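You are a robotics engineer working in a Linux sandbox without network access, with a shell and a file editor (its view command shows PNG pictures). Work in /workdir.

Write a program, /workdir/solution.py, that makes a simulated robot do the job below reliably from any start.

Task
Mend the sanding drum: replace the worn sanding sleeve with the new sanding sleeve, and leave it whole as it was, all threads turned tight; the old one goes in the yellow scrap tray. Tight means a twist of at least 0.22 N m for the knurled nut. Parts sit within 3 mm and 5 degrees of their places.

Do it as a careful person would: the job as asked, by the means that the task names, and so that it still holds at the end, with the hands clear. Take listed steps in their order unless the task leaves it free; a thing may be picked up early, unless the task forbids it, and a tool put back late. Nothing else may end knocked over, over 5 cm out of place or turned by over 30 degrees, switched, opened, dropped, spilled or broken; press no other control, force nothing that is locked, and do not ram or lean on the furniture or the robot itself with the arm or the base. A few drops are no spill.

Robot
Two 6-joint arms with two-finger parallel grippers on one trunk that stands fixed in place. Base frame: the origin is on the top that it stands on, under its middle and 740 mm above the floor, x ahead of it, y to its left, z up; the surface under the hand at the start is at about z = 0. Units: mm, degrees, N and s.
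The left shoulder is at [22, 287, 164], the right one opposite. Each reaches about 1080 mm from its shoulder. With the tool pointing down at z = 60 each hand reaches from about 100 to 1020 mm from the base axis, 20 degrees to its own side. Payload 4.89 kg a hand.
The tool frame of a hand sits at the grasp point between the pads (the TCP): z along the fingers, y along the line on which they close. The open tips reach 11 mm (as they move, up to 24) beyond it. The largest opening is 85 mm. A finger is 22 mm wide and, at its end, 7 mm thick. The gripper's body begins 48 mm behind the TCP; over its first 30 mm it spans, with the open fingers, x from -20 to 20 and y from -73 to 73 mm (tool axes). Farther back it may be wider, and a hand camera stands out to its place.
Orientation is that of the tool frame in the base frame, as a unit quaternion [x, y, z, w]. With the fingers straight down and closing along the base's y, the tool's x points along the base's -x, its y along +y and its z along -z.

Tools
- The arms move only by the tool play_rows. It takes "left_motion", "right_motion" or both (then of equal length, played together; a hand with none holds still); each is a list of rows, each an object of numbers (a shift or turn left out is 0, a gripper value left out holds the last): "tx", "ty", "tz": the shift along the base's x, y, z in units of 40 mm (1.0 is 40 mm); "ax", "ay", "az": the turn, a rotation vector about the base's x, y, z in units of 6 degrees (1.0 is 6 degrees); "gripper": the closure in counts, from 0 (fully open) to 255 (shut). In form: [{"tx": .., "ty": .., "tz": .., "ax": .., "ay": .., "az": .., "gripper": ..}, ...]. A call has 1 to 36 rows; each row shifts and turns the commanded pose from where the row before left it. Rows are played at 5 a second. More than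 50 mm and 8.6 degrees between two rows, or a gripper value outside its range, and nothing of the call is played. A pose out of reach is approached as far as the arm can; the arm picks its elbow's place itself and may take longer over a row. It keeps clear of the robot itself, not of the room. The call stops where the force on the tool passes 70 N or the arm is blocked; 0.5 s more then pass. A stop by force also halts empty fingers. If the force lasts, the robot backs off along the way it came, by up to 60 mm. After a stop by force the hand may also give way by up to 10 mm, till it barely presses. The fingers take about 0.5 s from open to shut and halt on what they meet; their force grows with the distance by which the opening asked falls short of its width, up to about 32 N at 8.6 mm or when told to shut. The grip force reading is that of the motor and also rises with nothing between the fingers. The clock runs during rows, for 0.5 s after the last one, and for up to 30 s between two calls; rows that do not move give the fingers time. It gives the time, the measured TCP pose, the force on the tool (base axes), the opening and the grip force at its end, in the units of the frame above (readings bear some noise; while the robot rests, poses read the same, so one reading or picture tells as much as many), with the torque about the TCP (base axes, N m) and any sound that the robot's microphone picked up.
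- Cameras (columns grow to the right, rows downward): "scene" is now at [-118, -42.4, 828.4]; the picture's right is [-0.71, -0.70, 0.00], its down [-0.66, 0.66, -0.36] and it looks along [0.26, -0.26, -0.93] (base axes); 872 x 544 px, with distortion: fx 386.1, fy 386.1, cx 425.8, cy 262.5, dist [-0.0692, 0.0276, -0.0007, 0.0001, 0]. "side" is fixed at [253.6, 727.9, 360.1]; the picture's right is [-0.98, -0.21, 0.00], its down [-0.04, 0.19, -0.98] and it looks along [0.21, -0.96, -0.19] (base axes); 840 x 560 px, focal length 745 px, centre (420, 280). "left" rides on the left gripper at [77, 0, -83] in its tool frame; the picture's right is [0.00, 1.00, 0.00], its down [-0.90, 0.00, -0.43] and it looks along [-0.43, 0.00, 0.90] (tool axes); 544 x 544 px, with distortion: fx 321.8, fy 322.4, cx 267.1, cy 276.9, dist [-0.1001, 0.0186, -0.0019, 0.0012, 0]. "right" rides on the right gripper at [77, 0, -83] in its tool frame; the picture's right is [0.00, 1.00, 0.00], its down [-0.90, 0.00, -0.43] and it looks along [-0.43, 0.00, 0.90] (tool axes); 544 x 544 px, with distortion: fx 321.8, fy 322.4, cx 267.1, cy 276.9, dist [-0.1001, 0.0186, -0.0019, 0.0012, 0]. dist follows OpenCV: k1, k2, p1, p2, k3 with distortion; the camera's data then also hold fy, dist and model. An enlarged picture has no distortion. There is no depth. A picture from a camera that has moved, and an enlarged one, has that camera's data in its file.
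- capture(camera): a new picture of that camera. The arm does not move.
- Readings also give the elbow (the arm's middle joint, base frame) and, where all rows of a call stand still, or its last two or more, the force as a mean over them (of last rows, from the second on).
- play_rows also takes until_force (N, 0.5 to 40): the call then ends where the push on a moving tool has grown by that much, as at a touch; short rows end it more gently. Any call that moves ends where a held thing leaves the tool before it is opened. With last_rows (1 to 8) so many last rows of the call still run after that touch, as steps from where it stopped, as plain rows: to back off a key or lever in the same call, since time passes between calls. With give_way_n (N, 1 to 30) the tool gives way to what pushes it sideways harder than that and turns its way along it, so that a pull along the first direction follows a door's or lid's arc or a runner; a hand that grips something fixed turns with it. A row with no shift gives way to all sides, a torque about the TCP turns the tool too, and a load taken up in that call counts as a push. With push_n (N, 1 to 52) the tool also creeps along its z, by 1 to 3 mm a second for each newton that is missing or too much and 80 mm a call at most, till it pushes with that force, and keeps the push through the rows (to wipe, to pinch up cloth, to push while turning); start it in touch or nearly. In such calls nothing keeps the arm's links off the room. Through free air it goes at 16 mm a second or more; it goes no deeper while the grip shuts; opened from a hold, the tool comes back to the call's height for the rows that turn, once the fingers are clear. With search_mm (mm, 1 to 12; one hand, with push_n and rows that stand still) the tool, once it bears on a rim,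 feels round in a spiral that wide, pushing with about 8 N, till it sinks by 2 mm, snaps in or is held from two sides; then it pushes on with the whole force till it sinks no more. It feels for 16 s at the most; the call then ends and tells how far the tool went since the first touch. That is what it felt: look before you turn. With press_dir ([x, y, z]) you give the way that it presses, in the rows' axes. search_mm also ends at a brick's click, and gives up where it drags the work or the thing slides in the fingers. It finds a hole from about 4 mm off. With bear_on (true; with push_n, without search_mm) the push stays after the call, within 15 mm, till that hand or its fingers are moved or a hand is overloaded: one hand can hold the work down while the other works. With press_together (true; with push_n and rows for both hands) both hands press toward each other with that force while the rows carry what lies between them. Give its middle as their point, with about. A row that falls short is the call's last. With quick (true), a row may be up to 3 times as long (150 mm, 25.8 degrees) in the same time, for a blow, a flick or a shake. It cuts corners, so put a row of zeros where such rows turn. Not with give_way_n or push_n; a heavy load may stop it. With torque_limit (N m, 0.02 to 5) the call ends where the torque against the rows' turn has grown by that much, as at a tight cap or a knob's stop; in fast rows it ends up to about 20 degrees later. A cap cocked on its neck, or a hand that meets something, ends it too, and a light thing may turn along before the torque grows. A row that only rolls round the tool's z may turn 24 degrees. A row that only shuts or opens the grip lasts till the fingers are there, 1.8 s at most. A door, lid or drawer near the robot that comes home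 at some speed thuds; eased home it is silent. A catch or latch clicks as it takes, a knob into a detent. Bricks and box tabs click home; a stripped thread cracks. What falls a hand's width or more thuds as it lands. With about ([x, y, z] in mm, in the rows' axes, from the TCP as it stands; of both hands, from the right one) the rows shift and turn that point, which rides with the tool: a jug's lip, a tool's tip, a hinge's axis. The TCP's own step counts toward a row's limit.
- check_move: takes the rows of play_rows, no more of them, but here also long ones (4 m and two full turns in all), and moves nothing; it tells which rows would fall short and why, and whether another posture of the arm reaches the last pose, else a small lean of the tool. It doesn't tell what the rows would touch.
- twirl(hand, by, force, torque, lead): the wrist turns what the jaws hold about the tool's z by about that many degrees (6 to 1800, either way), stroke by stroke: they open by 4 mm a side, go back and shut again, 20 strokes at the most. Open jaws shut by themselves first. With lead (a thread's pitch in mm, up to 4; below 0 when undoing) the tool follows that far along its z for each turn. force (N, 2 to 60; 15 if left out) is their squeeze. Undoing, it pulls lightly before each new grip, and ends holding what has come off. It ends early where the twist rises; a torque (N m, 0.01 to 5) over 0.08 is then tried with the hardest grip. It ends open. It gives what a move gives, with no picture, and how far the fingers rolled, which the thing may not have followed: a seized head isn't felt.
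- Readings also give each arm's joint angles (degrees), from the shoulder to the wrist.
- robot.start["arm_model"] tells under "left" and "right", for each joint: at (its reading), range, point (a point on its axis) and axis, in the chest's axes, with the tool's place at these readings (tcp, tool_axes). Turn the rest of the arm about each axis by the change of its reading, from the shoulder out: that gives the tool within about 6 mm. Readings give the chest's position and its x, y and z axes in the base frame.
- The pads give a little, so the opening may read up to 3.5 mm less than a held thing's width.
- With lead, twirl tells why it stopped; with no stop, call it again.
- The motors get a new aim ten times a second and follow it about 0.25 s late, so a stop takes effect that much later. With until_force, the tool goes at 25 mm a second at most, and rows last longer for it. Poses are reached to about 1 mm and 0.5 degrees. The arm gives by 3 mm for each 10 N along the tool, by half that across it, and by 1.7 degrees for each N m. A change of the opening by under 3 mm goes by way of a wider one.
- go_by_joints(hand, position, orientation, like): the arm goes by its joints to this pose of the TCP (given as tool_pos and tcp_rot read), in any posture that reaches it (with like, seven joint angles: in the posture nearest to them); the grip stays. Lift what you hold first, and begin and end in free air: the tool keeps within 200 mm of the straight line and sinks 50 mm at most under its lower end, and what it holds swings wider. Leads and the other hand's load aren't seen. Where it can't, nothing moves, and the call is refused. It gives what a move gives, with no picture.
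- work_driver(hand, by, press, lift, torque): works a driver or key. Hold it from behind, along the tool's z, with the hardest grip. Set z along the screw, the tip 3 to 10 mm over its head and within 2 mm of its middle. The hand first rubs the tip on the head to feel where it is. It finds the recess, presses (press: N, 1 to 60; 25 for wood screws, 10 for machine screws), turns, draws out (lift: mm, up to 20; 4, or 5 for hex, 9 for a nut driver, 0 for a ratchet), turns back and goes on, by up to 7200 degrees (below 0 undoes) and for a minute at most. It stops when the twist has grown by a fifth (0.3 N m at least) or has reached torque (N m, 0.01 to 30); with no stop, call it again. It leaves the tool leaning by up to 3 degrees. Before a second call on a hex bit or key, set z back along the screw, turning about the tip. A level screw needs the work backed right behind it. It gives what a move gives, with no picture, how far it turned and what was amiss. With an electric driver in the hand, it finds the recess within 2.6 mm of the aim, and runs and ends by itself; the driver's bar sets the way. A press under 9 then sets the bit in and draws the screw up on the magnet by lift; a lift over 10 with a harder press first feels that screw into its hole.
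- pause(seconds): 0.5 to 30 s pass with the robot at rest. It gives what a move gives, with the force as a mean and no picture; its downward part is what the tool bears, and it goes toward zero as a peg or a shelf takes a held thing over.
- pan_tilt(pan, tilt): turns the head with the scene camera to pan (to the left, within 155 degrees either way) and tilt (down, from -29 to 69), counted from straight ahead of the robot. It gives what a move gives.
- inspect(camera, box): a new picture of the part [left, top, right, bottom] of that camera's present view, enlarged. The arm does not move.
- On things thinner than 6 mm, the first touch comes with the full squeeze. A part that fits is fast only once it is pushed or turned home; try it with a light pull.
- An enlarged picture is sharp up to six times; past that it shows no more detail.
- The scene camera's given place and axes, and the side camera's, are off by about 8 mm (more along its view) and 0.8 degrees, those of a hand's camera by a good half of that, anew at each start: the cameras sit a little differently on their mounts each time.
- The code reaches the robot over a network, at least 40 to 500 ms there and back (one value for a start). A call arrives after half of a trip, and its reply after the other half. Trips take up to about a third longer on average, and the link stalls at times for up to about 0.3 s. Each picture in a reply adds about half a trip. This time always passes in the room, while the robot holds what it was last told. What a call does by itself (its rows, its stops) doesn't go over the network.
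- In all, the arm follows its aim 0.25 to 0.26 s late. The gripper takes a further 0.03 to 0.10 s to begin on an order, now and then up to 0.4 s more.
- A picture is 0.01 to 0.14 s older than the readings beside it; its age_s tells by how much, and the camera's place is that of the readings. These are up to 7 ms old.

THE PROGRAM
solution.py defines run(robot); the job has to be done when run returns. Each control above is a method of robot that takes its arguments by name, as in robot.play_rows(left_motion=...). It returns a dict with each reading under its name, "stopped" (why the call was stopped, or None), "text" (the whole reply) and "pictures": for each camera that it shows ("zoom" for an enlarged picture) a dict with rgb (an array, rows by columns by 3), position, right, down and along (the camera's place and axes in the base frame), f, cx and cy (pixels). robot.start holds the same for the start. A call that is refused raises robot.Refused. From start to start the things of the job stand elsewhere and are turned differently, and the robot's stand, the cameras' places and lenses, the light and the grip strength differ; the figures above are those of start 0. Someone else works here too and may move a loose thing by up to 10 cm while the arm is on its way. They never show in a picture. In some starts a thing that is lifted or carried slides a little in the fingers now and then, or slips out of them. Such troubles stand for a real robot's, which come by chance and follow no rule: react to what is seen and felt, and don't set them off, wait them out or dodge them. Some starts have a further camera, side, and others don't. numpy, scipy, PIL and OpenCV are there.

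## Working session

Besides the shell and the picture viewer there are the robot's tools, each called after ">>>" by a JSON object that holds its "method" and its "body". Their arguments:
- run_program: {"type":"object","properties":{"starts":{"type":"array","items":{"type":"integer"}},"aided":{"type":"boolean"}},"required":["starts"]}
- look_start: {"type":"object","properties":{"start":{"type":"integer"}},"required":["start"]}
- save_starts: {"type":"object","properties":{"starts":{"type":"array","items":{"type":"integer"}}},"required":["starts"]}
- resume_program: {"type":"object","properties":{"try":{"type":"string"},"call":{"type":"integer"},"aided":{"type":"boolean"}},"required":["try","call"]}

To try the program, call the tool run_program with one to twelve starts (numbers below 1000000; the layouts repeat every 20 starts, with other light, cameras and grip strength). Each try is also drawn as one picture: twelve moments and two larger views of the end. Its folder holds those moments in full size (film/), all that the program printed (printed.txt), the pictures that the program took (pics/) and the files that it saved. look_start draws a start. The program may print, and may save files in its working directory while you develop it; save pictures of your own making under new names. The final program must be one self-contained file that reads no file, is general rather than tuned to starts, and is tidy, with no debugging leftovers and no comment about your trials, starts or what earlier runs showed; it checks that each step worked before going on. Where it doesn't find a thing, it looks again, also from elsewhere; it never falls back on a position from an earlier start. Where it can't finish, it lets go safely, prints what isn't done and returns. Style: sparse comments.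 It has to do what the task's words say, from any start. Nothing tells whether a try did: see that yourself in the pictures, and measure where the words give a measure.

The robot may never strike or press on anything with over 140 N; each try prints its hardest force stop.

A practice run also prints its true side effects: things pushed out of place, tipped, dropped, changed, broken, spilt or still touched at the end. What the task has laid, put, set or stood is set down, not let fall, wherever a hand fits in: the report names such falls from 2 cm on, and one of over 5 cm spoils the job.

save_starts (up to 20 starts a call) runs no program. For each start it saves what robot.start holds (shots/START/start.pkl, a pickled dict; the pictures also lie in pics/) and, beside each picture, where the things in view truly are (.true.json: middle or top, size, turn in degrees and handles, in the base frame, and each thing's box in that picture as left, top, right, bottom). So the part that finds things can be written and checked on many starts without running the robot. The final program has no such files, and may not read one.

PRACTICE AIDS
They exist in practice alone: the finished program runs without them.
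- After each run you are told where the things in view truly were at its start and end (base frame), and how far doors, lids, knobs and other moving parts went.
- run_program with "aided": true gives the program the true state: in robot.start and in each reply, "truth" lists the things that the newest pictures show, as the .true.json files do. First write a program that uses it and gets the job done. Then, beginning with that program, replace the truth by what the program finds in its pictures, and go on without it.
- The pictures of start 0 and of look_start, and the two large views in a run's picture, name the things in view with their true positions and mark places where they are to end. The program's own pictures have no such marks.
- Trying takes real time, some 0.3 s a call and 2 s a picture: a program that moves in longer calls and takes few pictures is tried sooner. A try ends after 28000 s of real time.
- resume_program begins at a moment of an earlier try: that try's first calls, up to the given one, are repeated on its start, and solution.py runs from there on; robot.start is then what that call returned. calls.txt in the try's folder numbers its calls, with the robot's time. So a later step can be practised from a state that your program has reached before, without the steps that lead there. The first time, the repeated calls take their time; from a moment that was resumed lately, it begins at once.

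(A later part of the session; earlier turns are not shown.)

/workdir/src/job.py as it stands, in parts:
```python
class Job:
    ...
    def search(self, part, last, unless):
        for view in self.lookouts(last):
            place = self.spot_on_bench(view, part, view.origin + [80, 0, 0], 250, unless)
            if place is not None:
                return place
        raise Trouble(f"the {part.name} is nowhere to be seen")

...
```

>>> {"method": "run_program", "body": {"starts": [20,24,26,27,28,31,32,34,35,36,38,39], "aided": true}}

```text
start 20: the program ran to its end; ended at 464 s after 226 calls; force stops 0; side effects: none; picture: runs/020_start20/film.png
truly, at the start (base frame, mm): new sanding sleeve middle [213.0, -61.0, 25.0], turned 165.0 degrees; pressure plate middle [250.0, 32.0, 97.0], turned -90.0 degrees; guide disc middle [250.0, 32.0, 107.0], turned -90.0 degrees; knurled nut middle [250.0, 32.0, 122.0], turned -90.0 degrees; worn sanding sleeve middle [250.0, 32.0, 67.0], turned -90.0 degrees; drum scrap top [270.0, -268.0, 4.0], turned -90.0 degrees; leaflet middle [441.0, -12.0, 133.0], turned -91.0 degrees
truly, at the end (base frame, mm): new sanding sleeve middle [250.0, 32.0, 67.0], turned 105.0 degrees; pressure plate middle [250.0, 32.0, 96.0], turned -96.0 degrees; guide disc middle [250.0, 32.0, 107.0], turned -90.0 degrees; knurled nut middle [250.0, 32.0, 122.0], turned 29.0 degrees; worn sanding sleeve middle [269.0, -270.0, 29.0], turned -90.0 degrees; leaflet middle [441.0, -12.0, 133.0], turned -91.0 degrees; yellow scrap tray middle [270.0, -268.0, 15.0], turned -90.0 degrees
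The new sleeve is on the drum, the nut is tight and the worn sleeve is in the tray.
t 464.3 calls 226

start 24: the program ran to its end; ended at 474 s after 222 calls; force stops 0; side effects: none; picture: runs/020_start24/film.png
truly, at the start (base frame, mm): new sanding sleeve middle [241.0, -184.0, 25.0], turned 172.0 degrees; pressure plate middle [350.0, -18.0, 97.0], turned -90.0 degrees; guide disc middle [350.0, -18.0, 107.0], turned -90.0 degrees; knurled nut middle [350.0, -18.0, 122.0], turned -90.0 degrees; worn sanding sleeve middle [350.0, -18.0, 67.0], turned -90.0 degrees; drum scrap top [370.0, -318.0, 4.0], turned -90.0 degrees; leaflet middle [578.0, 49.0, 133.0], turned -88.0 degrees; yellow scrap tray middle [370.0, -318.0, 15.0], turned -90.0 degrees
truly, at the end (base frame, mm): new sanding sleeve middle [350.0, -18.0, 67.0], turned 171.0 degrees; pressure plate middle [350.0, -18.0, 96.0], turned -90.0 degrees; guide disc middle [350.0, -18.0, 107.0], turned -90.0 degrees; knurled nut middle [350.0, -18.0, 122.0], turned -3.0 degrees; worn sanding sleeve middle [371.0, -320.0, 29.0], turned -90.0 degrees; drum scrap top [370.0, -318.0, 4.0], turned -90.0 degrees; leaflet middle [578.0, 49.0, 133.0], turned -88.0 degrees; yellow scrap tray middle [370.0, -318.0, 15.0], turned -90.0 degrees
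The new sleeve is on the drum, the nut is tight and the worn sleeve is in the tray.
t 474.3 calls 222

start 26: the program ran to its end; ended at 434 s after 213 calls; force stops 0; side effects: none; picture: runs/020_start26/film.png
truly, at the start (base frame, mm): new sanding sleeve middle [306.0, -83.0, 25.0], turned -76.0 degrees; pressure plate middle [300.0, 82.0, 97.0], turned -90.0 degrees; guide disc middle [300.0, 82.0, 107.0], turned -90.0 degrees; knurled nut middle [300.0, 82.0, 122.0], turned -90.0 degrees; worn sanding sleeve middle [300.0, 82.0, 67.0], turned -90.0 degrees; drum scrap top [320.0, -218.0, 4.0], turned -90.0 degrees; leaflet middle [492.0, 118.0, 133.0], turned -90.0 degrees; yellow scrap tray middle [320.0, -218.0, 15.0], turned -90.0 degrees
truly, at the end (base frame, mm): new sanding sleeve middle [300.0, 83.0, 67.0], turned -15.0 degrees; pressure plate middle [300.0, 82.0, 96.0], turned -90.0 degrees; guide disc middle [300.0, 82.0, 107.0], turned -90.0 degrees; knurled nut middle [300.0, 82.0, 122.0], turned 23.0 degrees; worn sanding sleeve middle [320.0, -219.0, 29.0], turned -90.0 degrees; drum scrap top [320.0, -218.0, 4.0], turned -90.0 degrees; leaflet middle [492.0, 118.0, 133.0], turned -90.0 degrees; yellow scrap tray middle [320.0, -218.0, 15.0], turned -90.0 degrees
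The new sleeve is on the drum, the nut is tight and the worn sleeve is in the tray.
t 434.4 calls 213

start 27: the program ran to its end; ended at 461 s after 230 calls; force stops 0; side effects: none; picture: runs/020_start27/film.png
truly, at the start (base frame, mm): new sanding sleeve middle [191.0, -25.0, 25.0], turned -59.0 degrees; pressure plate middle [300.0, 82.0, 97.0], turned -90.0 degrees; guide disc middle [300.0, 82.0, 107.0], turned -90.0 degrees; knurled nut middle [300.0, 82.0, 122.0], turned -90.0 degrees; worn sanding sleeve middle [300.0, 82.0, 67.0], turned -90.0 degrees; drum scrap top [332.0, -117.0, 4.0], turned 111.0 degrees; leaflet middle [551.0, 97.0, 133.0], turned -89.0 degrees; yellow scrap tray middle [332.0, -117.0, 15.0], turned 111.0 degrees
truly, at the end (base frame, mm): new sanding sleeve middle [300.0, 82.0, 67.0], turned -87.0 degrees; pressure plate middle [300.0, 82.0, 96.0], turned -90.0 degrees; guide disc middle [300.0, 82.0, 107.0], turned -90.0 degrees; knurled nut middle [300.0, 82.0, 122.0], turned 24.0 degrees; worn sanding sleeve middle [332.0, -118.0, 29.0], turned -90.0 degrees; drum scrap top [332.0, -117.0, 4.0], turned 111.0 degrees; leaflet middle [551.0, 97.0, 133.0], turned -89.0 degrees; yellow scrap tray middle [332.0, -117.0, 15.0], turned 111.0 degrees
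The new sleeve is on the drum, the nut is tight and the worn sleeve is in the tray.
t 461.1 calls 230

start 28: the program ran to its end; ended at 516 s after 223 calls; force stops 0; side effects: none; picture: runs/020_start28/film.png
truly, at the start (base frame, mm): new sanding sleeve middle [188.0, -118.0, 25.0], turned 101.0 degrees; pressure plate middle [200.0, 32.0, 97.0], turned -90.0 degrees; guide disc middle [200.0, 32.0, 107.0], turned -90.0 degrees; knurled nut middle [200.0, 32.0, 122.0], turned -90.0 degrees; worn sanding sleeve middle [200.0, 32.0, 67.0], turned -90.0 degrees; drum scrap top [220.0, -268.0, 4.0], turned -90.0 degrees; leaflet middle [437.0, 140.0, 133.0], turned -96.0 degrees; yellow scrap tray middle [220.0, -268.0, 15.0], turned -90.0 degrees
truly, at the end (base frame, mm): new sanding sleeve middle [200.0, 32.0, 67.0], turned 100.0 degrees; pressure plate middle [200.0, 32.0, 96.0], turned -11.0 degrees; guide disc middle [200.0, 32.0, 107.0], turned -90.0 degrees; knurled nut middle [200.0, 32.0, 122.0], turned 38.0 degrees; worn sanding sleeve middle [220.0, -270.0, 29.0], turned -89.0 degrees; drum scrap top [220.0, -268.0, 4.0], turned -90.0 degrees; leaflet middle [437.0, 140.0, 133.0], turned -96.0 degrees; yellow scrap tray middle [220.0, -268.0, 15.0], turned -90.0 degrees
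The new sleeve is on the drum, the nut is tight and the worn sleeve is in the tray.
t 516.1 calls 223

start 31: the program ran to its end; ended at 468 s after 231 calls; force stops 0; side effects: none; picture: runs/020_start31/film.png
truly, at the start (base frame, mm): new sanding sleeve middle [185.0, 50.0, 25.0], turned -125.0 degrees; pressure plate middle [300.0, 82.0, 97.0], turned -90.0 degrees; guide disc middle [300.0, 82.0, 107.0], turned -90.0 degrees; knurled nut middle [300.0, 82.0, 122.0], turned -90.0 degrees; worn sanding sleeve middle [300.0, 82.0, 67.0], turned -90.0 degrees; drum scrap top [320.0, -218.0, 4.0], turned -90.0 degrees; leaflet middle [541.0, 114.0, 133.0], turned -96.0 degrees; yellow scrap tray middle [320.0, -218.0, 15.0], turned -90.0 degrees
truly, at the end (base frame, mm): new sanding sleeve middle [300.0, 82.0, 67.0], turned -98.0 degrees; pressure plate middle [300.0, 82.0, 96.0], turned -105.0 degrees; guide disc middle [300.0, 82.0, 107.0], turned -91.0 degrees; knurled nut middle [300.0, 82.0, 122.0], turned 32.0 degrees; worn sanding sleeve middle [320.0, -221.0, 29.0], turned -90.0 degrees; leaflet middle [541.0, 114.0, 133.0], turned -96.0 degrees; yellow scrap tray middle [320.0, -218.0, 15.0], turned -90.0 degrees
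The new sleeve is on the drum, the nut is tight and the worn sleeve is in the tray.
t 468.2 calls 231

start 32: the program ran to its end; ended at 472 s after 238 calls; force stops 0; side effects: none; picture: runs/020_start32/film.png
truly, at the start (base frame, mm): new sanding sleeve middle [355.0, -51.0, 25.0], turned -6.0 degrees; pressure plate middle [300.0, 82.0, 97.0], turned -90.0 degrees; guide disc middle [300.0, 82.0, 107.0], turned -90.0 degrees; knurled nut middle [300.0, 82.0, 122.0], turned -90.0 degrees; worn sanding sleeve middle [300.0, 82.0, 67.0], turned -90.0 degrees; drum scrap top [320.0, -218.0, 4.0], turned -90.0 degrees; leaflet middle [512.0, 42.0, 133.0], turned -92.0 degrees
truly, at the end (base frame, mm): new sanding sleeve middle [300.0, 82.0, 67.0], turned -9.0 degrees; pressure plate middle [300.0, 82.0, 96.0], turned -90.0 degrees; guide disc middle [300.0, 82.0, 107.0], turned -90.0 degrees; knurled nut middle [300.0, 82.0, 122.0], turned 24.0 degrees; worn sanding sleeve middle [321.0, -219.0, 29.0], turned -90.0 degrees; leaflet middle [512.0, 42.0, 133.0], turned -92.0 degrees; yellow scrap tray middle [320.0, -218.0, 15.0], turned -90.0 degrees
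#100 t=200.6 TROUBLE scrap the fingers missed the worn sleeve
The new sleeve is on the drum, the nut is tight and the worn sleeve is in the tray.
t 472.4 calls 238

start 34: the program ran to its end; ended at 467 s after 230 calls; force stops 0; side effects: none; picture: runs/020_start34/film.png
truly, at the start (base frame, mm): new sanding sleeve middle [170.0, -26.0, 25.0], turned 124.0 degrees; pressure plate middle [250.0, 82.0, 97.0], turned -90.0 degrees; guide disc middle [250.0, 82.0, 107.0], turned -90.0 degrees; knurled nut middle [250.0, 82.0, 122.0], turned -90.0 degrees; worn sanding sleeve middle [250.0, 82.0, 67.0], turned -90.0 degrees; drum scrap top [270.0, -218.0, 4.0], turned -90.0 degrees; leaflet middle [492.0, 87.0, 133.0], turned -96.0 degrees
truly, at the end (base frame, mm): new sanding sleeve middle [250.0, 82.0, 67.0], turned 93.0 degrees; pressure plate middle [250.0, 82.0, 96.0], turned -90.0 degrees; guide disc middle [250.0, 82.0, 107.0], turned -90.0 degrees; knurled nut middle [250.0, 82.0, 122.0], turned 25.0 degrees; worn sanding sleeve middle [270.0, -219.0, 29.0], turned -90.0 degrees; leaflet middle [492.0, 87.0, 133.0], turned -96.0 degrees; yellow scrap tray middle [270.0, -218.0, 15.0], turned -90.0 degrees
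#117 t=234.7 TROUBLE put_on the new sleeve is not between the fingers
The new sleeve is on the drum, the nut is tight and the worn sleeve is in the tray.
t 467.1 calls 230

start 35: the program ran to its end; ended at 541 s after 244 calls; force stops 0; side effects: none; picture: runs/020_start35/film.png
truly, at the start (base frame, mm): new sanding sleeve middle [232.0, -151.0, 25.0], turned -51.0 degrees; pressure plate middle [350.0, 82.0, 97.0], turned -90.0 degrees; guide disc middle [350.0, 82.0, 107.0], turned -90.0 degrees; knurled nut middle [350.0, 82.0, 122.0], turned -90.0 degrees; worn sanding sleeve middle [350.0, 82.0, 67.0], turned -90.0 degrees; drum scrap top [370.0, -218.0, 4.0], turned -90.0 degrees; leaflet middle [548.0, 146.0, 133.0], turned -93.0 degrees; yellow scrap tray middle [370.0, -218.0, 15.0], turned -90.0 degrees
truly, at the end (base frame, mm): new sanding sleeve middle [350.0, 82.0, 67.0], turned -48.0 degrees; pressure plate middle [350.0, 82.0, 96.0], turned -90.0 degrees; guide disc middle [350.0, 82.0, 107.0], turned -90.0 degrees; knurled nut middle [350.0, 82.0, 122.0], turned 28.0 degrees; worn sanding sleeve middle [369.0, -220.0, 29.0], turned -92.0 degrees; drum scrap top [370.0, -218.0, 4.0], turned -90.0 degrees; leaflet middle [548.0, 146.0, 133.0], turned -93.0 degrees; yellow scrap tray middle [370.0, -218.0, 15.0], turned -90.0 degrees
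#108 t=240.0 TROUBLE scrap the fingers missed the worn sleeve
The new sleeve is on the drum, the nut is tight and the worn sleeve is in the tray.
t 541.2 calls 244

start 36: the program ran to its end; ended at 465 s after 232 calls; force stops 0; side effects: none; picture: runs/020_start36/film.png
truly, at the start (base frame, mm): new sanding sleeve middle [443.0, 115.0, 25.0], turned 158.0 degrees; pressure plate middle [350.0, 82.0, 97.0], turned -90.0 degrees; guide disc middle [350.0, 82.0, 107.0], turned -90.0 degrees; knurled nut middle [350.0, 82.0, 122.0], turned -90.0 degrees; worn sanding sleeve middle [350.0, 82.0, 67.0], turned -90.0 degrees; drum scrap top [370.0, -218.0, 4.0], turned -90.0 degrees; leaflet middle [608.0, 107.0, 133.0], turned -91.0 degrees; yellow scrap tray middle [370.0, -218.0, 15.0], turned -90.0 degrees
truly, at the end (base frame, mm): new sanding sleeve middle [350.0, 82.0, 67.0], turned 172.0 degrees; pressure plate middle [350.0, 82.0, 96.0], turned -90.0 degrees; guide disc middle [350.0, 82.0, 107.0], turned -91.0 degrees; knurled nut middle [350.0, 82.0, 122.0], turned 37.0 degrees; worn sanding sleeve middle [371.0, -220.0, 29.0], turned -91.0 degrees; drum scrap top [370.0, -218.0, 4.0], turned -90.0 degrees; leaflet middle [608.0, 107.0, 133.0], turned -91.0 degrees; yellow scrap tray middle [370.0, -218.0, 15.0], turned -90.0 degrees
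The new sleeve is on the drum, the nut is tight and the worn sleeve is in the tray.
t 465.4 calls 232

start 38: the program ran to its end; ended at 484 s after 216 calls; force stops 0; side effects: none; picture: runs/020_start38/film.png
truly, at the start (base frame, mm): new sanding sleeve middle [168.0, 21.0, 25.0], turned -179.0 degrees; pressure plate middle [300.0, 82.0, 97.0], turned -90.0 degrees; guide disc middle [300.0, 82.0, 107.0], turned -90.0 degrees; knurled nut middle [300.0, 82.0, 122.0], turned -90.0 degrees; worn sanding sleeve middle [300.0, 82.0, 67.0], turned -90.0 degrees; drum scrap top [320.0, -218.0, 4.0], turned -90.0 degrees; leaflet middle [519.0, 160.0, 133.0], turned -89.0 degrees; yellow scrap tray middle [320.0, -218.0, 15.0], turned -90.0 degrees
truly, at the end (base frame, mm): new sanding sleeve middle [300.0, 82.0, 67.0], turned -136.0 degrees; pressure plate middle [300.0, 82.0, 96.0], turned -90.0 degrees; guide disc middle [300.0, 82.0, 107.0], turned -90.0 degrees; knurled nut middle [300.0, 82.0, 122.0], turned 25.0 degrees; worn sanding sleeve middle [320.0, -219.0, 29.0], turned -90.0 degrees; drum scrap top [320.0, -218.0, 4.0], turned -90.0 degrees; leaflet middle [519.0, 160.0, 133.0], turned -89.0 degrees; yellow scrap tray middle [320.0, -218.0, 15.0], turned -90.0 degrees
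The new sleeve is on the drum, the nut is tight and the worn sleeve is in the tray.
t 484.1 calls 216

start 39: the program ran to its end; ended at 576 s after 238 calls; force stops 0; side effects: none; picture: runs/020_start39/film.png
truly, at the start (base frame, mm): new sanding sleeve middle [443.0, -18.0, 25.0], turned -105.0 degrees; pressure plate middle [350.0, 32.0, 97.0], turned -90.0 degrees; guide disc middle [350.0, 32.0, 107.0], turned -90.0 degrees; knurled nut middle [350.0, 32.0, 122.0], turned -90.0 degrees; worn sanding sleeve middle [350.0, 32.0, 67.0], turned -90.0 degrees; drum scrap top [328.0, -193.0, 4.0], turned -112.0 degrees; leaflet middle [605.0, 13.0, 133.0], turned -93.0 degrees; yellow scrap tray middle [328.0, -193.0, 15.0], turned -112.0 degrees
truly, at the end (base frame, mm): new sanding sleeve middle [350.0, 33.0, 67.0], turned -46.0 degrees; pressure plate middle [350.0, 32.0, 96.0], turned -90.0 degrees; guide disc middle [350.0, 32.0, 107.0], turned -90.0 degrees; knurled nut middle [350.0, 32.0, 122.0], turned 126.0 degrees; worn sanding sleeve middle [327.0, -193.0, 29.0], turned -90.0 degrees; drum scrap top [328.0, -193.0, 4.0], turned -112.0 degrees; leaflet middle [605.0, 13.0, 133.0], turned -93.0 degrees; yellow scrap tray middle [328.0, -193.0, 15.0], turned -112.0 degrees
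#176 t=400.9 TROUBLE put_on the knurled nut is not between the fingers
The new sleeve is on the drum, the nut is tight and the worn sleeve is in the tray.
t 575.5 calls 238
```

```bash
cd /workdir; for s in 20 24 26 27 28 31 32 34 35 36 38 39; do echo "== $s $(grep -E "TORQUE" runs/020_start$s/log.txt)"; grep twirl runs/020_start$s/log.txt | sed 's/.*lead=1.5//' | cut -c1-220; done; awk '/STEP put on the knurled/,0' runs/020_start39/log.txt | cut -c1-240 | sed 's/new=.*knurled/knurled/; s/worn=.*//'
```

```text
== 20 TORQUE [29.00 [0.22 True -0.45 29.00] [0.30 True -0.45 29.00] [0.40 True -17.14 29.00]]
 t=435.2 p=250.1 31.9 138.5 e=-0.0 0.1 -46.0 F=-0.1 0.3 -0.4 Mz=0.0 w=50.8 ff=0.0 the twist at the wrist rose to the torque asked for [fingers rolled: 203.0 strokes: 4]
== 24 TORQUE [-3.00 [0.22 True -0.34 -3.00] [0.30 True -0.68 -3.00] [0.40 True -18.64 -3.00]]
 t=445.8 p=349.9 -18.1 140.1 e=-0.1 -0.1 9.2 F=-0.2 0.4 -0.9 Mz=0.02 w=50.4 ff=0.1 the twist at the wrist rose to the torque asked for [fingers rolled: 218.0 strokes: 4]
== 26 TORQUE [23.00 [0.22 True -0.34 23.00] [0.30 True -0.09 23.00] [0.40 True -23.12 23.00]]
 t=410.1 p=300.2 82.3 138.1 e=-0.1 0.1 -23.7 F=0.5 -0.7 -0.4 Mz=0.05 w=50.0 ff=0.1 the twist at the wrist rose to the torque asked for [fingers rolled: 246.0 strokes: 4]
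== 27 TORQUE [24.00 [0.22 True -0.09 24.00] [0.30 True -0.45 24.00] [0.40 True -22.89 24.00]]
 t=435.8 p=300.0 82.0 138.6 e=0.1 0.2 -53.6 F=0.2 -0.6 -0.1 Mz=-0.01 w=50.1 ff=0.0 the twist at the wrist rose to the torque asked for [fingers rolled: 200.0 strokes: 4]
== 28 TORQUE [38.00 [0.22 True -6.23 38.00] [0.30 True -6.35 38.00] [0.40 True -6.35 38.00]]
 t=483.3 p=199.9 32.0 138.6 e=-0.0 0.1 -36.8 F=-1.0 0.8 -0.5 Mz=0.01 w=49.7 ff=0.0 the twist at the wrist rose to the torque asked for [fingers rolled: 203.0 strokes: 4]
== 31 TORQUE [33.00 [0.22 True -12.17 33.00] [0.30 True -11.70 33.00] [0.40 True -13.21 32.00]]
 t=440.1 p=300.0 82.4 138.5 e=-0.1 -0.0 -41.6 F=0.5 -0.5 0.9 Mz=0.0 w=50.2 ff=0.0 the twist at the wrist rose to the torque asked for [fingers rolled: 201.0 strokes: 4]
== 32 TORQUE [25.00 [0.22 True -0.45 25.00] [0.30 True -0.82 25.00] [0.40 True -21.98 24.00]]
 t=447.5 p=300.3 81.9 138.8 e=-0.0 0.1 -49.9 F=0.4 -0.2 0.1 Mz=-0.01 w=50.1 ff=0.0 the twist at the wrist rose to the torque asked for [fingers rolled: 194.0 strokes: 4]
== 34 TORQUE [25.00 [0.22 True -1.18 25.00] [0.30 True 0.13 25.00] [0.40 True -21.62 25.00]]
 t=441.0 p=250.0 82.0 138.2 e=0.0 0.2 9.1 F=0.5 -0.1 0.1 Mz=0.02 w=50.9 ff=0.1 the twist at the wrist rose to the torque asked for [fingers rolled: 217.0 strokes: 4]
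== 35 TORQUE [28.00 [0.22 True -1.18 28.00] [0.30 True -17.60 28.00] [0.40 True -18.07 28.00]]
 t=509.5 p=349.5 82.2 138.6 e=0.1 0.1 9.9 F=-0.4 -0.3 0.1 Mz=0.0 w=50.3 ff=0.0 the twist at the wrist rose to the torque asked for [fingers rolled: 208.0 strokes: 4]
== 36 TORQUE [35.00 [0.22 True -1.40 37.00] [0.30 True -7.16 37.00] [0.40 True -8.21 36.00]]
 t=439.6 p=350.2 82.1 138.8 e=-0.1 0.1 22.0 F=0.1 0.1 -0.1 Mz=0.01 w=50.9 ff=0.0 the twist at the wrist rose to the torque asked for [fingers rolled: 214.0 strokes: 4]
== 38 TORQUE [25.00 [0.22 True -0.09 25.00] [0.30 True -0.20 25.00] [0.40 True -21.98 25.00]]
 t=455.7 p=300.7 83.9 138.5 e=-0.1 -0.2 -113.6 F=-0.4 0.0 -0.2 Mz=0.01 w=50.3 ff=0.1 the twist at the wrist rose to the torque asked for [fingers rolled: 316.0 strokes: 4]
== 39 TORQUE [127.00 [0.22 True -6.93 128.00] [0.30 True -7.04 128.00] [0.40 True -8.91 126.00]]
 t=541.0 p=350.1 32.1 138.6 e=-0.1 0.4 -127.3 F=-0.3 -0.4 0.2 Mz=0.03 w=50.1 ff=0.1 the twist at the wrist rose to the torque asked for [fingers rolled: 508.0 strokes: 5]
STEP put on the knurled nut
  #170 play_ left_mo=11 t=392.2 p=220.8 69.2 79.0 e=0.0 0.1 0.0 F=0.1 -0.7 -0.1 Mz=-0.01 w=84.5 ff=0.0  
PIC 43 knurled=[221,69,9]/-74/0 
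bench? knurled nut [220.94 69.52] 0.75 True
   hsv 41.99 0.58 1.62
  #172 play_ left_mo=3 t=394.6 p=220.8 69.1 79.0 e=0.0 0.1 0.0 F=-0.1 -0.5 -0.6 Mz=-0.04 w=52.3 ff=0.0  
  #173 play_ left_mo=14 until_f=6 t=398.3 p=221.4 70.6 28.5 e=0.0 0.1 0.0 F=0.4 0.8 0.8 Mz=0.0 w=52.3 ff=0.1  
  #174 play_ left_mo=2 t=399.6 p=220.5 69.4 27.8 e=0.0 0.1 0.0 F=0.5 -0.4 -0.1 Mz=0.01 w=52.3 ff=0.0  
  #175 play_ left_mo=2 t=400.9 p=221.0 69.4 26.7 e=0.0 0.1 0.0 F=-0.5 1.0 0.1 Mz=0.01 w=52.3 ff=0.0  
PIC 44 knurled=[145,78,9]/-83/0 
between knurled nut [[[6.09 -7.48] 0.09]]
TROUBLE put_on the knurled nut is not between the fingers
  #177 play_ left_mo=2 t=402.9 p=221.0 69.4 26.7 e=0.0 0.1 0.0 F=0.1 0.0 0.5 Mz=-0.03 w=52.3 ff=0.0  
  #178 play_ left_mo=1 t=404.0 p=221.0 69.4 26.7 e=0.0 0.1 0.0 F=-0.3 0.0 0.4 Mz=0.0 w=52.3 ff=0.0  
  #179 play_ left_mo=6 t=406.1 p=221.5 68.5 171.4 e=0.0 0.1 0.0 F=-0.3 0.1 -0.5 Mz=-0.01 w=52.3 ff=0.0  
  #180 play_ left_mo=5 t=408.2 p=219.7 68.7 78.0 e=0.0 0.1 0.0 F=0.9 -0.1 0.5 Mz=0.0 w=85.0 ff=0.1  
PIC 45 knurled=[145,78,9]/-83/0 
  #182 play_ left_mo=9 t=411.5 p=229.9 71.2 331.0 e=0.0 0.1 0.0 F=0.2 0.2 0.0 Mz=0.02 w=85.0 ff=0.2  
PIC 46 knurled=[145,78,9]/-83/0 
bench? knurled nut [145.10 78.76] 0.78 True
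   hsv 42.41 0.56 1.54
  #184 play_ left_mo=16 t=416.6 p=142.9 78.7 79.2 e=0.0 -0.2 -105.0 F=-0.5 -0.5 0.6 Mz=0.01 w=85.0 ff=0.0  
PIC 47 knurled=[145,78,9]/-83/0 
bench? knurled nut [144.94 78.29] 0.76 True
   hsv 41.53 0.59 1.24
  #186 play_ left_mo=3 t=419.0 p=142.9 78.7 79.2 e=0.0 -0.2 -105.0 F=0.3 0.4 0.6 Mz=0.0 w=52.4 ff=0.0  
  #187 play_ left_mo=14 until_f=6 t=422.7 p=145.5 78.7 29.2 e=0.0 -0.2 -105.0 F=1.0 -0.1 -0.6 Mz=0.0 w=52.4 ff=0.0  
  #188 play_ left_mo=2 t=424.0 p=144.4 78.1 28.4 e=0.0 -0.2 -105.0 F=-0.8 0.3 -0.6 Mz=-0.02 w=52.4 ff=0.0  
  #189 play_ left_mo=2 t=425.3 p=144.3 78.0 27.2 e=0.0 -0.2 -105.0 F=0.2 0.2 -0.5 Mz=-0.02 w=52.4 ff=0.1  
  #190 play_ left_mo=2 t=426.7 p=145.0 78.4 26.7 e=0.0 -0.2 -105.0 F=0.8 0.2 0.0 Mz=0.0 w=52.4 ff=0.0  
PIC 48 knurled=[145,78,9]/-83/0 
between knurled nut [[[-0.00 -0.27] 0.65]]
  #192 play_ left_mo=1 t=429.1 p=144.9 78.4 26.6 e=-0.1 -0.2 -105.0 F=0.3 -0.3 -0.2 Mz=-0.02 w=33.6 ff=35.0  
  #193 play_ left_mo=20 t=434.1 p=349.9 33.3 172.6 e=-0.1 -0.0 -0.2 F=0.3 -0.1 -1.5 Mz=-0.05 w=33.6 ff=35.7  
PIC 49 knurled=[351,33,155]/22/0 
hold knurled nut [[[0.86 0.75] 0.54]]
  #195 play_ left_mo=11 t=437.9 p=350.2 33.2 172.3 e=0.1 -0.1 127.8 F=0.1 0.4 -0.3 Mz=0.05 w=33.6 ff=35.3  
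  #196 play_ left_mo=3 t=439.4 p=350.3 33.2 161.4 e=0.1 -0.1 127.8 F=0.0 0.1 -0.3 Mz=-0.01 w=33.6 ff=35.7  
  #197 play_ left_mo=2 t=440.7 p=349.7 32.5 159.2 e=0.1 -0.1 127.8 F=-0.2 -0.2 0.0 Mz=-0.03 w=33.6 ff=35.5  
  #198 play_ left_mo=2 t=442.0 p=350.7 32.8 160.0 e=0.1 -0.1 127.8 F=0.1 0.5 -0.6 Mz=-0.02 w=33.6 ff=35.1  
  #199 play_ left_mo=5 until_f=4 t=443.9 p=350.1 32.0 148.2 e=0.1 -0.1 127.8 F=0.2 -1.8 0.4 Mz=0.05 w=33.1 ff=34.8 stopped in row 5 (left hand): the force on the tool changed by as much as was asked; the commanded pose now lies on the row's
slide knurled nut [-0.16 -0.63 -0.40]
  #200 play_ left_mo=14 push_n=5 t=448.2 p=350.1 32.1 146.5 e=0.0 -0.2 157.6 F=-1.0 -0.1 3.5 Mz=0.05 w=33.1 ff=34.6  
  #201 play_ left_mo=2 t=449.5 p=350.1 32.2 146.5 e=0.2 0.0 157.7 F=-1.1 -2.7 -4.3 Mz=0.01 w=33.1 ff=34.7  
  #202 play_ left_mo=1 t=450.7 p=350.0 32.2 146.4 e=0.3 0.2 157.9 F=-0.7 0.5 3.1 Mz=0.02 w=33.1 ff=34.1  
caught True 146.50
  #203 play_ left_mo=18 t=455.9 p=349.9 32.3 145.3 e=0.2 -0.2 128.4 F=-2.7 -2.0 0.0 Mz=0.0 w=33.1 ff=13.0  
  #204 play_ left_mo=14 torque_=0.15 t=459.6 p=350.0 32.3 143.9 e=0.2 0.2 158.2 F=-2.8 -4.6 -0.3 Mz=0.02 w=33.1 ff=12.9  
  #205 play_ left_mo=18 t=465.3 p=350.1 32.3 144.0 e=0.3 0.1 128.3 F=-3.6 -1.4 0.2 Mz=0.02 w=32.8 ff=14.2  
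  #206 play_ left_mo=14 torque_=0.15 t=469.0 p=350.1 32.2 142.3 e=0.1 0.1 158.3 F=-2.2 0.1 2.1 Mz=0.04 w=32.8 ff=13.6  
  #207 play_ left_mo=18 t=474.2 p=350.4 31.9 142.7 e=0.4 0.2 128.6 F=-3.0 -0.3 -0.4 Mz=-0.04 w=32.8 ff=14.0  
  #208 play_ left_mo=14 torque_=0.15 t=477.9 p=350.4 32.1 141.2 e=0.0 0.0 158.2 F=-0.6 -0.8 0.1 Mz=0.03 w=32.8 ff=13.8  
  #209 play_ left_mo=18 t=483.2 p=350.0 32.3 141.0 e=0.1 0.1 128.2 F=-0.4 0.1 0.4 Mz=-0.01 w=32.8 ff=13.8  
  #210 play_ left_mo=14 torque_=0.15 t=486.9 p=349.9 32.1 139.8 e=0.2 -0.1 158.1 F=-1.7 -6.0 0.6 Mz=0.0 w=32.8 ff=13.5  
  #211 play_ left_mo=1 t=488.6 p=349.9 32.1 139.7 e=0.2 -0.1 158.0 F=-0.3 -0.5 0.6 Mz=-0.03 w=50.2 ff=0.1  
  #212 play_ left_mo=4 t=490.3 p=350.4 33.2 188.1 e=0.2 -0.1 158.5 F=0.5 0.8 -0.3 Mz=0.0 w=50.2 ff=0.1  
  #213 play_ left_mo=14 t=494.5 p=350.5 32.9 189.3 e=0.2 0.1 0.3 F=0.2 -0.6 0.3 Mz=0.02 w=85.3 ff=0.1  
PIC 50 knurled=[350,32,124]/-66/0 
drum? knurled nut over seat 3.25 0.70
   hsv 41.16 0.62 1.07
STEP tighten the nut
  #215 play_ left_mo=3 t=497.1 p=350.5 32.9 189.3 e=0.2 0.1 0.3 F=-0.2 0.4 0.6 Mz=0.0 w=85.3 ff=0.1  
PIC 51 knurled=[350,32,124]/-66/0 
drum? knurled nut over seat 3.25 0.70
   hsv 41.09 0.62 1.17
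  #217 play_ left_mo=1 t=499.5 p=350.5 32.9 189.3 e=0.2 0.1 0.3 F=0.4 -0.5 0.2 Mz=-0.01 w=48.3 ff=0.0  
  #218 play_ left_mo=14 until_f=6 t=503.2 p=350.5 32.6 139.9 e=0.2 0.1 0.3 F=0.2 1.0 0.5 Mz=-0.01 w=48.3 ff=0.0  
  #219 twirl hand=left by=720 force=15 torque=0.4 lead=1.5 t=541.0 p=350.1 32.1 138.6 e=-0.1 0.4 -127.3 F=-0.3 -0.4 0.2 Mz=0.03 w=50.1 ff=0.1 the twist at the wrist rose to the torque asked for [fingers rolled: 508.0 strokes: 5]
  #220 play_ left_mo=4 t=542.8 p=350.7 33.1 190.6 e=-0.1 0.1 -127.2 F=0.3 -0.7 -0.4 Mz=0.02 w=50.1 ff=0.1  
  #221 play_ left_mo=11 t=546.1 p=350.6 33.0 191.6 e=-0.0 -0.1 0.2 F=-0.2 -0.9 -0.3 Mz=-0.02 w=84.9 ff=0.1  
PIC 52 knurled=[350,32,122]/127/0 
drum? knurled nut over seat 1.00 0.70
   hsv 41.24 0.62 1.15
STEP take the hand away
  #223 play_ left_mo=6 t=549.3 p=349.9 33.5 331.7 e=-0.0 -0.1 0.2 F=-0.4 0.1 -0.1 Mz=0.03 w=84.9 ff=0.0  
  #224 play_ left_mo=6 t=551.4 p=350.2 32.7 190.4 e=0.1 -0.1 0.2 F=-0.3 1.1 0.2 Mz=0.0 w=52.2 ff=0.1  
  #225 play_ left_mo=4 t=553.1 p=348.7 32.6 142.2 e=-0.0 -0.1 0.2 F=-0.3 0.5 -0.2 Mz=0.02 w=52.2 ff=0.0  
  #226 play_ left_mo=2 t=554.5 p=350.5 32.4 140.2 e=-0.0 -0.1 0.2 F=0.5 0.2 -0.1 Mz=-0.02 w=52.2 ff=0.0  
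  #228 play_ left_mo=6 t=557.8 p=350.5 32.5 140.3 e=0.2 -0.1 30.3 F=-0.8 3.7 0.0 Mz=-0.08 w=33.6 ff=36.4  
  #229 play_ left_mo=10 torque_=0.22 t=559.6 p=351.4 32.6 140.2 e=0.1 -0.1 23.1 F=1.1 -1.1 0.5 Mz=-0.23 w=32.9 ff=35.5 stopped in row 3 (left hand): the torque grew by the amount asked; the commanded pose is now the measured one 
  #231 play_ left_mo=5 t=563.8 p=351.3 32.7 140.3 e=0.1 -0.1 30.4 F=0.0 -0.7 0.0 Mz=0.0 w=33.4 ff=35.5  
  #232 play_ left_mo=10 torque_=0.3 t=565.6 p=351.3 32.5 140.2 e=0.2 -0.0 23.0 F=-0.4 -0.5 -0.6 Mz=-0.14 w=32.7 ff=33.5 stopped in row 3 (left hand): the torque grew by the amount asked; the commanded pose is now the measured one 
  #234 play_ left_mo=5 t=569.6 p=351.2 32.6 140.2 e=0.2 -0.1 30.3 F=1.4 -0.6 0.1 Mz=-0.01 w=33.6 ff=34.9  
  #235 play_ left_mo=10 torque_=0.4 t=571.4 p=351.4 32.5 140.2 e=0.1 -0.1 21.1 F=-0.1 1.5 0.0 Mz=-0.29 w=32.8 ff=33.5 stopped in row 5 (left hand): the torque grew by the amount asked; the commanded pose is now the measured one 
TORQUE [127.00 [0.22 True -6.93 128.00] [0.30 True -7.04 128.00] [0.40 True -8.91 126.00]]
  #237 play_ left_mo=1 t=573.3 p=351.5 32.5 140.2 e=0.1 -0.1 21.9 F=-0.3 -0.5 0.3 Mz=-0.02 w=55.4 ff=0.0  
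  #238 play_ left_mo=6 t=575.5 p=349.2 33.9 298.5 e=0.1 -0.1 21.9 F=-0.2 -0.3 0.1 Mz=-0.01 w=55.4 ff=0.2  
```

```bash
cd /workdir; for s in 32 35; do grep -B7 -A16 TROUBLE runs/020_start$s/log.txt | cut -c1-170|grep -v "^PIC"; echo; done; grep -B12 -A16 TROUBLE runs/020_start34/log.txt | cut -c1-170
```

```text
  #95 play_ left_mo=2 t=195.3 p=299.4 82.2 89.8 e=-0.0 -0.1 0.3 F=-0.5 0.6 -0.6 Mz=-0.03 w=72.8 ff=0.1  
between worn sleeve [[[0.47 -0.26] 0.65]]
  #97 play_ left_mo=2 t=196.9 p=300.5 82.3 90.0 e=-0.0 -0.1 0.3 F=-0.7 0.4 -0.5 Mz=0.0 w=54.9 ff=16.2  
  #98 play_ left_mo=2 t=197.9 p=300.5 82.3 89.9 e=-0.0 -0.1 0.3 F=-0.2 -0.2 -0.1 Mz=0.01 w=54.5 ff=4.3  
  #99 play_ left_mo=2 t=199.1 p=300.5 82.3 89.8 e=-0.0 -0.1 0.3 F=0.7 0.5 0.6 Mz=-0.02 w=54.9 ff=15.4  
  #100 play_ left_mo=2 t=200.6 p=300.5 82.3 89.8 e=-0.0 -0.1 0.3 F=-0.7 -0.6 -0.5 Mz=-0.01 w=54.9 ff=1.7  
TROUBLE scrap the fingers missed the worn sleeve
  #101 play_ left_mo=2 t=201.6 p=300.5 82.3 89.8 e=-0.0 -0.1 0.3 F=-0.5 -0.4 -0.6 Mz=-0.03 w=54.9 ff=2.1  
  #102 play_ left_mo=1 t=202.6 p=300.5 82.3 89.8 e=-0.0 -0.1 0.3 F=0.5 -0.1 0.2 Mz=-0.04 w=71.6 ff=0.2  
  #103 play_ left_mo=5 t=204.2 p=299.4 82.7 171.0 e=-0.0 -0.1 0.3 F=0.2 -0.7 -1.1 Mz=0.02 w=71.6 ff=0.0  
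  #104 play_ left_mo=3 t=205.4 p=299.2 82.8 150.4 e=-0.0 -0.1 0.3 F=-0.4 -0.4 -0.6 Mz=-0.01 w=85.2 ff=0.0  
drum? worn sleeve over seat 1.75 0.56
   rim 0.64 red 0.00
  #106 play_ left_mo=3 t=211.7 p=299.2 82.9 150.3 e=-0.0 -0.1 0.3 F=0.6 0.0 0.0 Mz=0.02 w=73.3 ff=0.1  
  #107 play_ left_mo=17 until_f=6 t=215.7 p=300.2 82.2 89.4 e=-0.0 -0.1 0.3 F=-0.3 -0.5 0.7 Mz=0.02 w=73.3 ff=0.0  
  #108 play_ left_mo=2 t=216.7 p=300.1 82.2 89.4 e=-0.0 -0.1 0.3 F=0.6 0.2 -0.1 Mz=-0.02 w=73.3 ff=0.0  
  #109 play_ left_mo=2 t=217.7 p=299.4 82.7 90.7 e=-0.0 -0.1 0.3 F=-0.9 0.1 1.0 Mz=-0.01 w=73.3 ff=0.1  
  #110 play_ left_mo=2 t=218.7 p=299.4 82.7 90.6 e=-0.0 -0.1 0.3 F=0.5 0.2 0.7 Mz=0.0 w=73.3 ff=0.1  
between worn sleeve [[[0.64 -0.18] 0.64]]
  #112 play_ left_mo=2 t=220.6 p=299.4 82.6 89.7 e=0.1 -0.1 0.3 F=0.7 0.7 0.6 Mz=0.01 w=54.8 ff=18.8  
  #113 play_ left_mo=2 t=222.0 p=299.5 82.6 89.6 e=0.1 -0.1 0.3 F=0.0 0.2 0.7 Mz=0.0 w=54.8 ff=2.0  

  #103 play_ left_mo=2 t=232.9 p=350.2 82.8 90.4 e=0.2 0.1 0.3 F=0.4 -0.5 0.5 Mz=0.0 w=73.0 ff=0.0  
between worn sleeve [[[0.83 -0.27] 0.61]]
  #105 play_ left_mo=2 t=235.1 p=349.6 82.6 90.7 e=0.2 0.1 0.3 F=0.7 -0.8 0.3 Mz=0.02 w=53.6 ff=13.6  
  #106 play_ left_mo=2 t=236.8 p=350.1 82.4 90.8 e=0.2 0.2 0.3 F=-0.1 0.2 0.7 Mz=0.01 w=54.4 ff=4.2  
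  #107 play_ left_mo=2 t=238.3 p=350.1 82.5 90.7 e=0.2 0.2 0.3 F=0.3 0.0 0.5 Mz=-0.02 w=54.5 ff=19.0  
  #108 play_ left_mo=2 t=240.0 p=350.1 82.4 90.7 e=0.2 0.2 0.3 F=0.4 -0.5 -1.0 Mz=0.01 w=54.5 ff=1.6  
TROUBLE scrap the fingers missed the worn sleeve
  #109 play_ left_mo=2 t=241.2 p=350.1 82.4 90.7 e=0.2 0.2 0.3 F=-0.2 0.3 0.1 Mz=-0.02 w=54.5 ff=1.1  
  #110 play_ left_mo=1 t=242.2 p=350.1 82.4 90.7 e=0.2 0.2 0.3 F=0.3 0.5 0.6 Mz=-0.01 w=54.5 ff=1.3  
  #111 play_ left_mo=5 t=244.0 p=350.2 82.7 171.0 e=0.2 0.2 0.3 F=0.3 -0.5 0.0 Mz=0.03 w=54.5 ff=1.3  
  #112 play_ left_mo=3 t=245.5 p=349.4 82.1 150.6 e=0.2 0.2 0.3 F=0.5 0.3 -0.7 Mz=-0.02 w=85.2 ff=0.1  
drum? worn sleeve over seat 1.75 0.59
   rim 0.72 red 0.00
  #114 play_ left_mo=3 t=251.6 p=349.4 82.1 150.6 e=0.2 0.2 0.3 F=-0.2 -0.3 -0.6 Mz=-0.02 w=73.2 ff=0.0  
  #115 play_ left_mo=17 until_f=6 t=255.8 p=348.6 81.6 89.4 e=0.2 0.2 0.3 F=-0.9 0.0 0.0 Mz=0.01 w=73.2 ff=0.0  
  #116 play_ left_mo=2 t=257.1 p=349.6 81.6 89.5 e=0.2 0.2 0.3 F=0.2 -1.0 -0.3 Mz=0.03 w=73.2 ff=0.0  
  #117 play_ left_mo=2 t=258.3 p=349.9 82.7 90.5 e=0.2 0.2 0.3 F=-0.5 0.1 1.4 Mz=-0.02 w=73.2 ff=0.0  
between worn sleeve [[[0.67 -0.50] 0.60]]
  #119 play_ left_mo=2 t=260.3 p=349.9 82.7 90.5 e=0.2 0.2 0.3 F=-0.1 -0.7 0.6 Mz=0.02 w=54.7 ff=18.1  
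  #120 play_ left_mo=2 t=262.0 p=349.9 82.7 90.6 e=0.2 0.2 0.3 F=0.0 0.1 0.1 Mz=-0.05 w=54.3 ff=3.1  
  #121 play_ left_mo=2 t=263.4 p=350.0 82.6 90.7 e=0.1 0.2 0.3 F=0.3 -0.6 -0.3 Mz=-0.05 w=54.0 ff=8.2  

PIC 29 rubber=[250,82,67]/-91/0 new=[170,-26,25]/124/0 pressure=[140,140,5]/-105/0 guide=[320,210,6]/-90/0 knurled=[279,-50,9]/-65/0 worn=[270,-219,29]/-90/0 yellow=[270,
tray [[270.08 -219.75] [71.48 55.33] -89.47 0 30]
STEP put on the new sleeve
  #112 play_ left_mo=14 t=228.1 p=165.5 -24.5 108.8 e=-0.0 -0.1 44.9 F=-0.3 0.5 -0.2 Mz=-0.02 w=85.2 ff=0.0  
PIC 30 rubber=[250,82,67]/-91/0 new=[170,-26,25]/124/0 pressure=[140,140,5]/-105/0 guide=[320,210,6]/-90/0 knurled=[279,-50,9]/-65/0 worn=[270,-219,29]/-90/0 yellow=[270,
bench? new sleeve [170.25 -25.97] 0.62 True
   rim 1.00 red 1.00
  #114 play_ left_mo=3 t=229.6 p=169.8 -25.7 108.9 e=-0.0 -0.1 44.9 F=0.4 -0.4 0.3 Mz=0.01 w=73.2 ff=0.1  
  #115 play_ left_mo=17 until_f=6 t=233.7 p=170.9 -25.1 49.5 e=-0.0 -0.1 44.9 F=0.0 0.7 0.3 Mz=-0.01 w=73.2 ff=0.0  
  #116 play_ left_mo=2 t=234.7 p=170.0 -26.1 48.3 e=-0.0 -0.1 44.9 F=-0.2 -0.2 0.0 Mz=0.01 w=73.2 ff=0.1  
PIC 31 new=[111,-40,25]/123/0 pressure=[140,140,5]/-105/0 guide=[320,210,6]/-90/0 knurled=[279,-50,9]/-65/0 worn=[270,-219,29]/-90/0 yellow=[270,-218,15]/-90/0
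between new sleeve [[[-7.38 -5.05] 0.09]]
TROUBLE put_on the new sleeve is not between the fingers
  #118 play_ left_mo=2 t=236.0 p=170.0 -26.0 48.3 e=-0.0 -0.1 44.9 F=0.1 -0.9 0.3 Mz=0.0 w=73.2 ff=0.0  
  #119 play_ left_mo=1 t=236.8 p=170.0 -26.0 48.3 e=-0.0 -0.1 44.9 F=-0.7 0.3 -0.4 Mz=0.0 w=73.2 ff=0.1  
  #120 play_ left_mo=6 t=238.7 p=170.4 -25.2 172.6 e=-0.0 -0.1 44.9 F=-0.8 -0.1 0.3 Mz=0.0 w=73.2 ff=0.1  
  #121 play_ left_mo=4 t=240.2 p=171.6 -25.5 109.0 e=-0.0 -0.1 44.9 F=-0.4 -0.4 0.1 Mz=0.04 w=85.2 ff=0.1  
PIC 32 rubber=[250,82,67]/-91/0 new=[111,-40,25]/123/0 pressure=[140,140,5]/-105/0 guide=[320,210,6]/-90/0 knurled=[279,-50,9]/-65/0 worn=[270,-219,29]/-90/0 yellow=[270,
  #123 play_ left_mo=14 t=244.0 p=230.4 -24.9 330.4 e=0.2 -0.2 -0.0 F=0.1 0.5 -0.4 Mz=-0.01 w=85.2 ff=0.1  
PIC 33 rubber=[250,82,67]/-91/0 new=[111,-40,25]/123/0 pressure=[140,140,5]/-105/0 guide=[320,210,6]/-90/0 knurled=[279,-50,9]/-65/0 worn=[270,-219,29]/-90/0 yellow=[270,
bench? new sleeve [272.55 -222.04] 0.61 False
bench? new sleeve [111.12 -42.79] 0.57 True
   rim 1.00
  #125 play_ left_mo=12 t=247.4 p=111.2 -42.9 110.0 e=0.0 0.0 30.1 F=-0.3 -1.1 0.2 Mz=0.0 w=85.2 ff=0.1  
PIC 34 rubber=[250,82,67]/-91/0 new=[111,-40,25]/123/0 pressure=[140,140,5]/-105/0 guide=[320,210,6]/-90/0 knurled=[279,-50,9]/-65/0 worn=[270,-219,29]/-90/0 yellow=[270,
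bench? new sleeve [111.62 -40.23] 0.60 True
   rim 1.00 red 1.00
  #127 play_ left_mo=3 t=248.9 p=112.2 -40.1 109.9 e=0.0 0.0 30.1 F=-1.0 -0.3 -0.6 Mz=-0.01 w=73.1 ff=0.0  
  #128 play_ left_mo=17 until_f=6 t=253.0 p=111.8 -40.6 48.9 e=0.0 0.0 30.1 F=-0.8 1.3 0.9 Mz=0.0 w=73.1 ff=0.1  
```

```bash
cd /workdir; python3 - <<'E'
import re,glob
for f in sorted(glob.glob('runs/020_*/log.txt')):
    L=open(f).read().split('\n');out=[]
    for i,l in enumerate(L):
        if l.startswith('between') and 'sleeve' in l:
            w=55-1.3-9/3.7;o=[]
            for m in L[i+1:i+5]:
                if 'left_mo=2 t' not in m: break
                ww,ff=map(float,re.search(r'w=([\d.]+) ff=([\d.]+)',m).groups())
                o.append(f"{round((85-w)*3)}:{ff}({ww})"); w-=(9-ff)/3.7
            out.append(l.split()[1]+' '+' '.join(o))
    print(f[9:16],' | '.join(out))
E
```

```text
start20 worn 101:13.1(54.8) 98:7.3(54.5) 99:6.3(54.5) 101:13.2(54.7) | new 101:8.9(54.0)
start24 worn 101:7.8(54.2) | new 101:8.3(53.6)
start26 worn 101:6.9(54.7) 103:10.1(54.0) | new 101:7.8(53.9)
start27 worn 101:7.2(54.5) 103:9.4(53.8) | new 101:8.5(54.3)
start28 worn 101:13.1(54.6) 98:10.1(54.6) | new 101:7.8(54.2)
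start31 worn 101:10.7(54.3) 100:10.7(54.3) 98:5.3(54.4) 101:14.5(54.8) | new 101:9.9(53.9)
start32 worn 101:16.2(54.9) 95:4.3(54.5) 99:15.4(54.9) 94:1.7(54.9) | worn 101:18.8(54.8) 93:2.0(54.8) 99:14.8(54.8) 94:3.2(54.8) | new 101:11.0(54.0) 100:10.9(54.0) 98:6.2(54.0) 100:10.5(54.0)
start34 worn 101:12.3(55.0) 99:13.3(55.0) 95:4.3(54.4) 99:12.9(54.5) | new  | new 101:11.7(53.9) 99:9.5(53.9)
start35 worn 101:13.6(53.6) 97:4.2(54.4) 101:19.0(54.5) 93:1.6(54.5) | worn 101:18.1(54.7) 94:3.1(54.3) 99:8.2(54.0) | new 101:10.8(54.2) 100:10.2(54.2)
start36 worn 101:13.7(54.8) 97:7.5(54.2) | new 101:7.2(53.9) 103:10.8(53.7) 101:10.8(53.7) 100:10.9(53.7)
start38 worn 101:10.1(54.1) | new 101:9.7(53.8)
start39 worn 101:10.9(53.8) 100:10.9(53.8) 98:5.5(54.4) 101:11.6(54.1) | new 101:7.1(53.6) 103:10.1(53.6)
```

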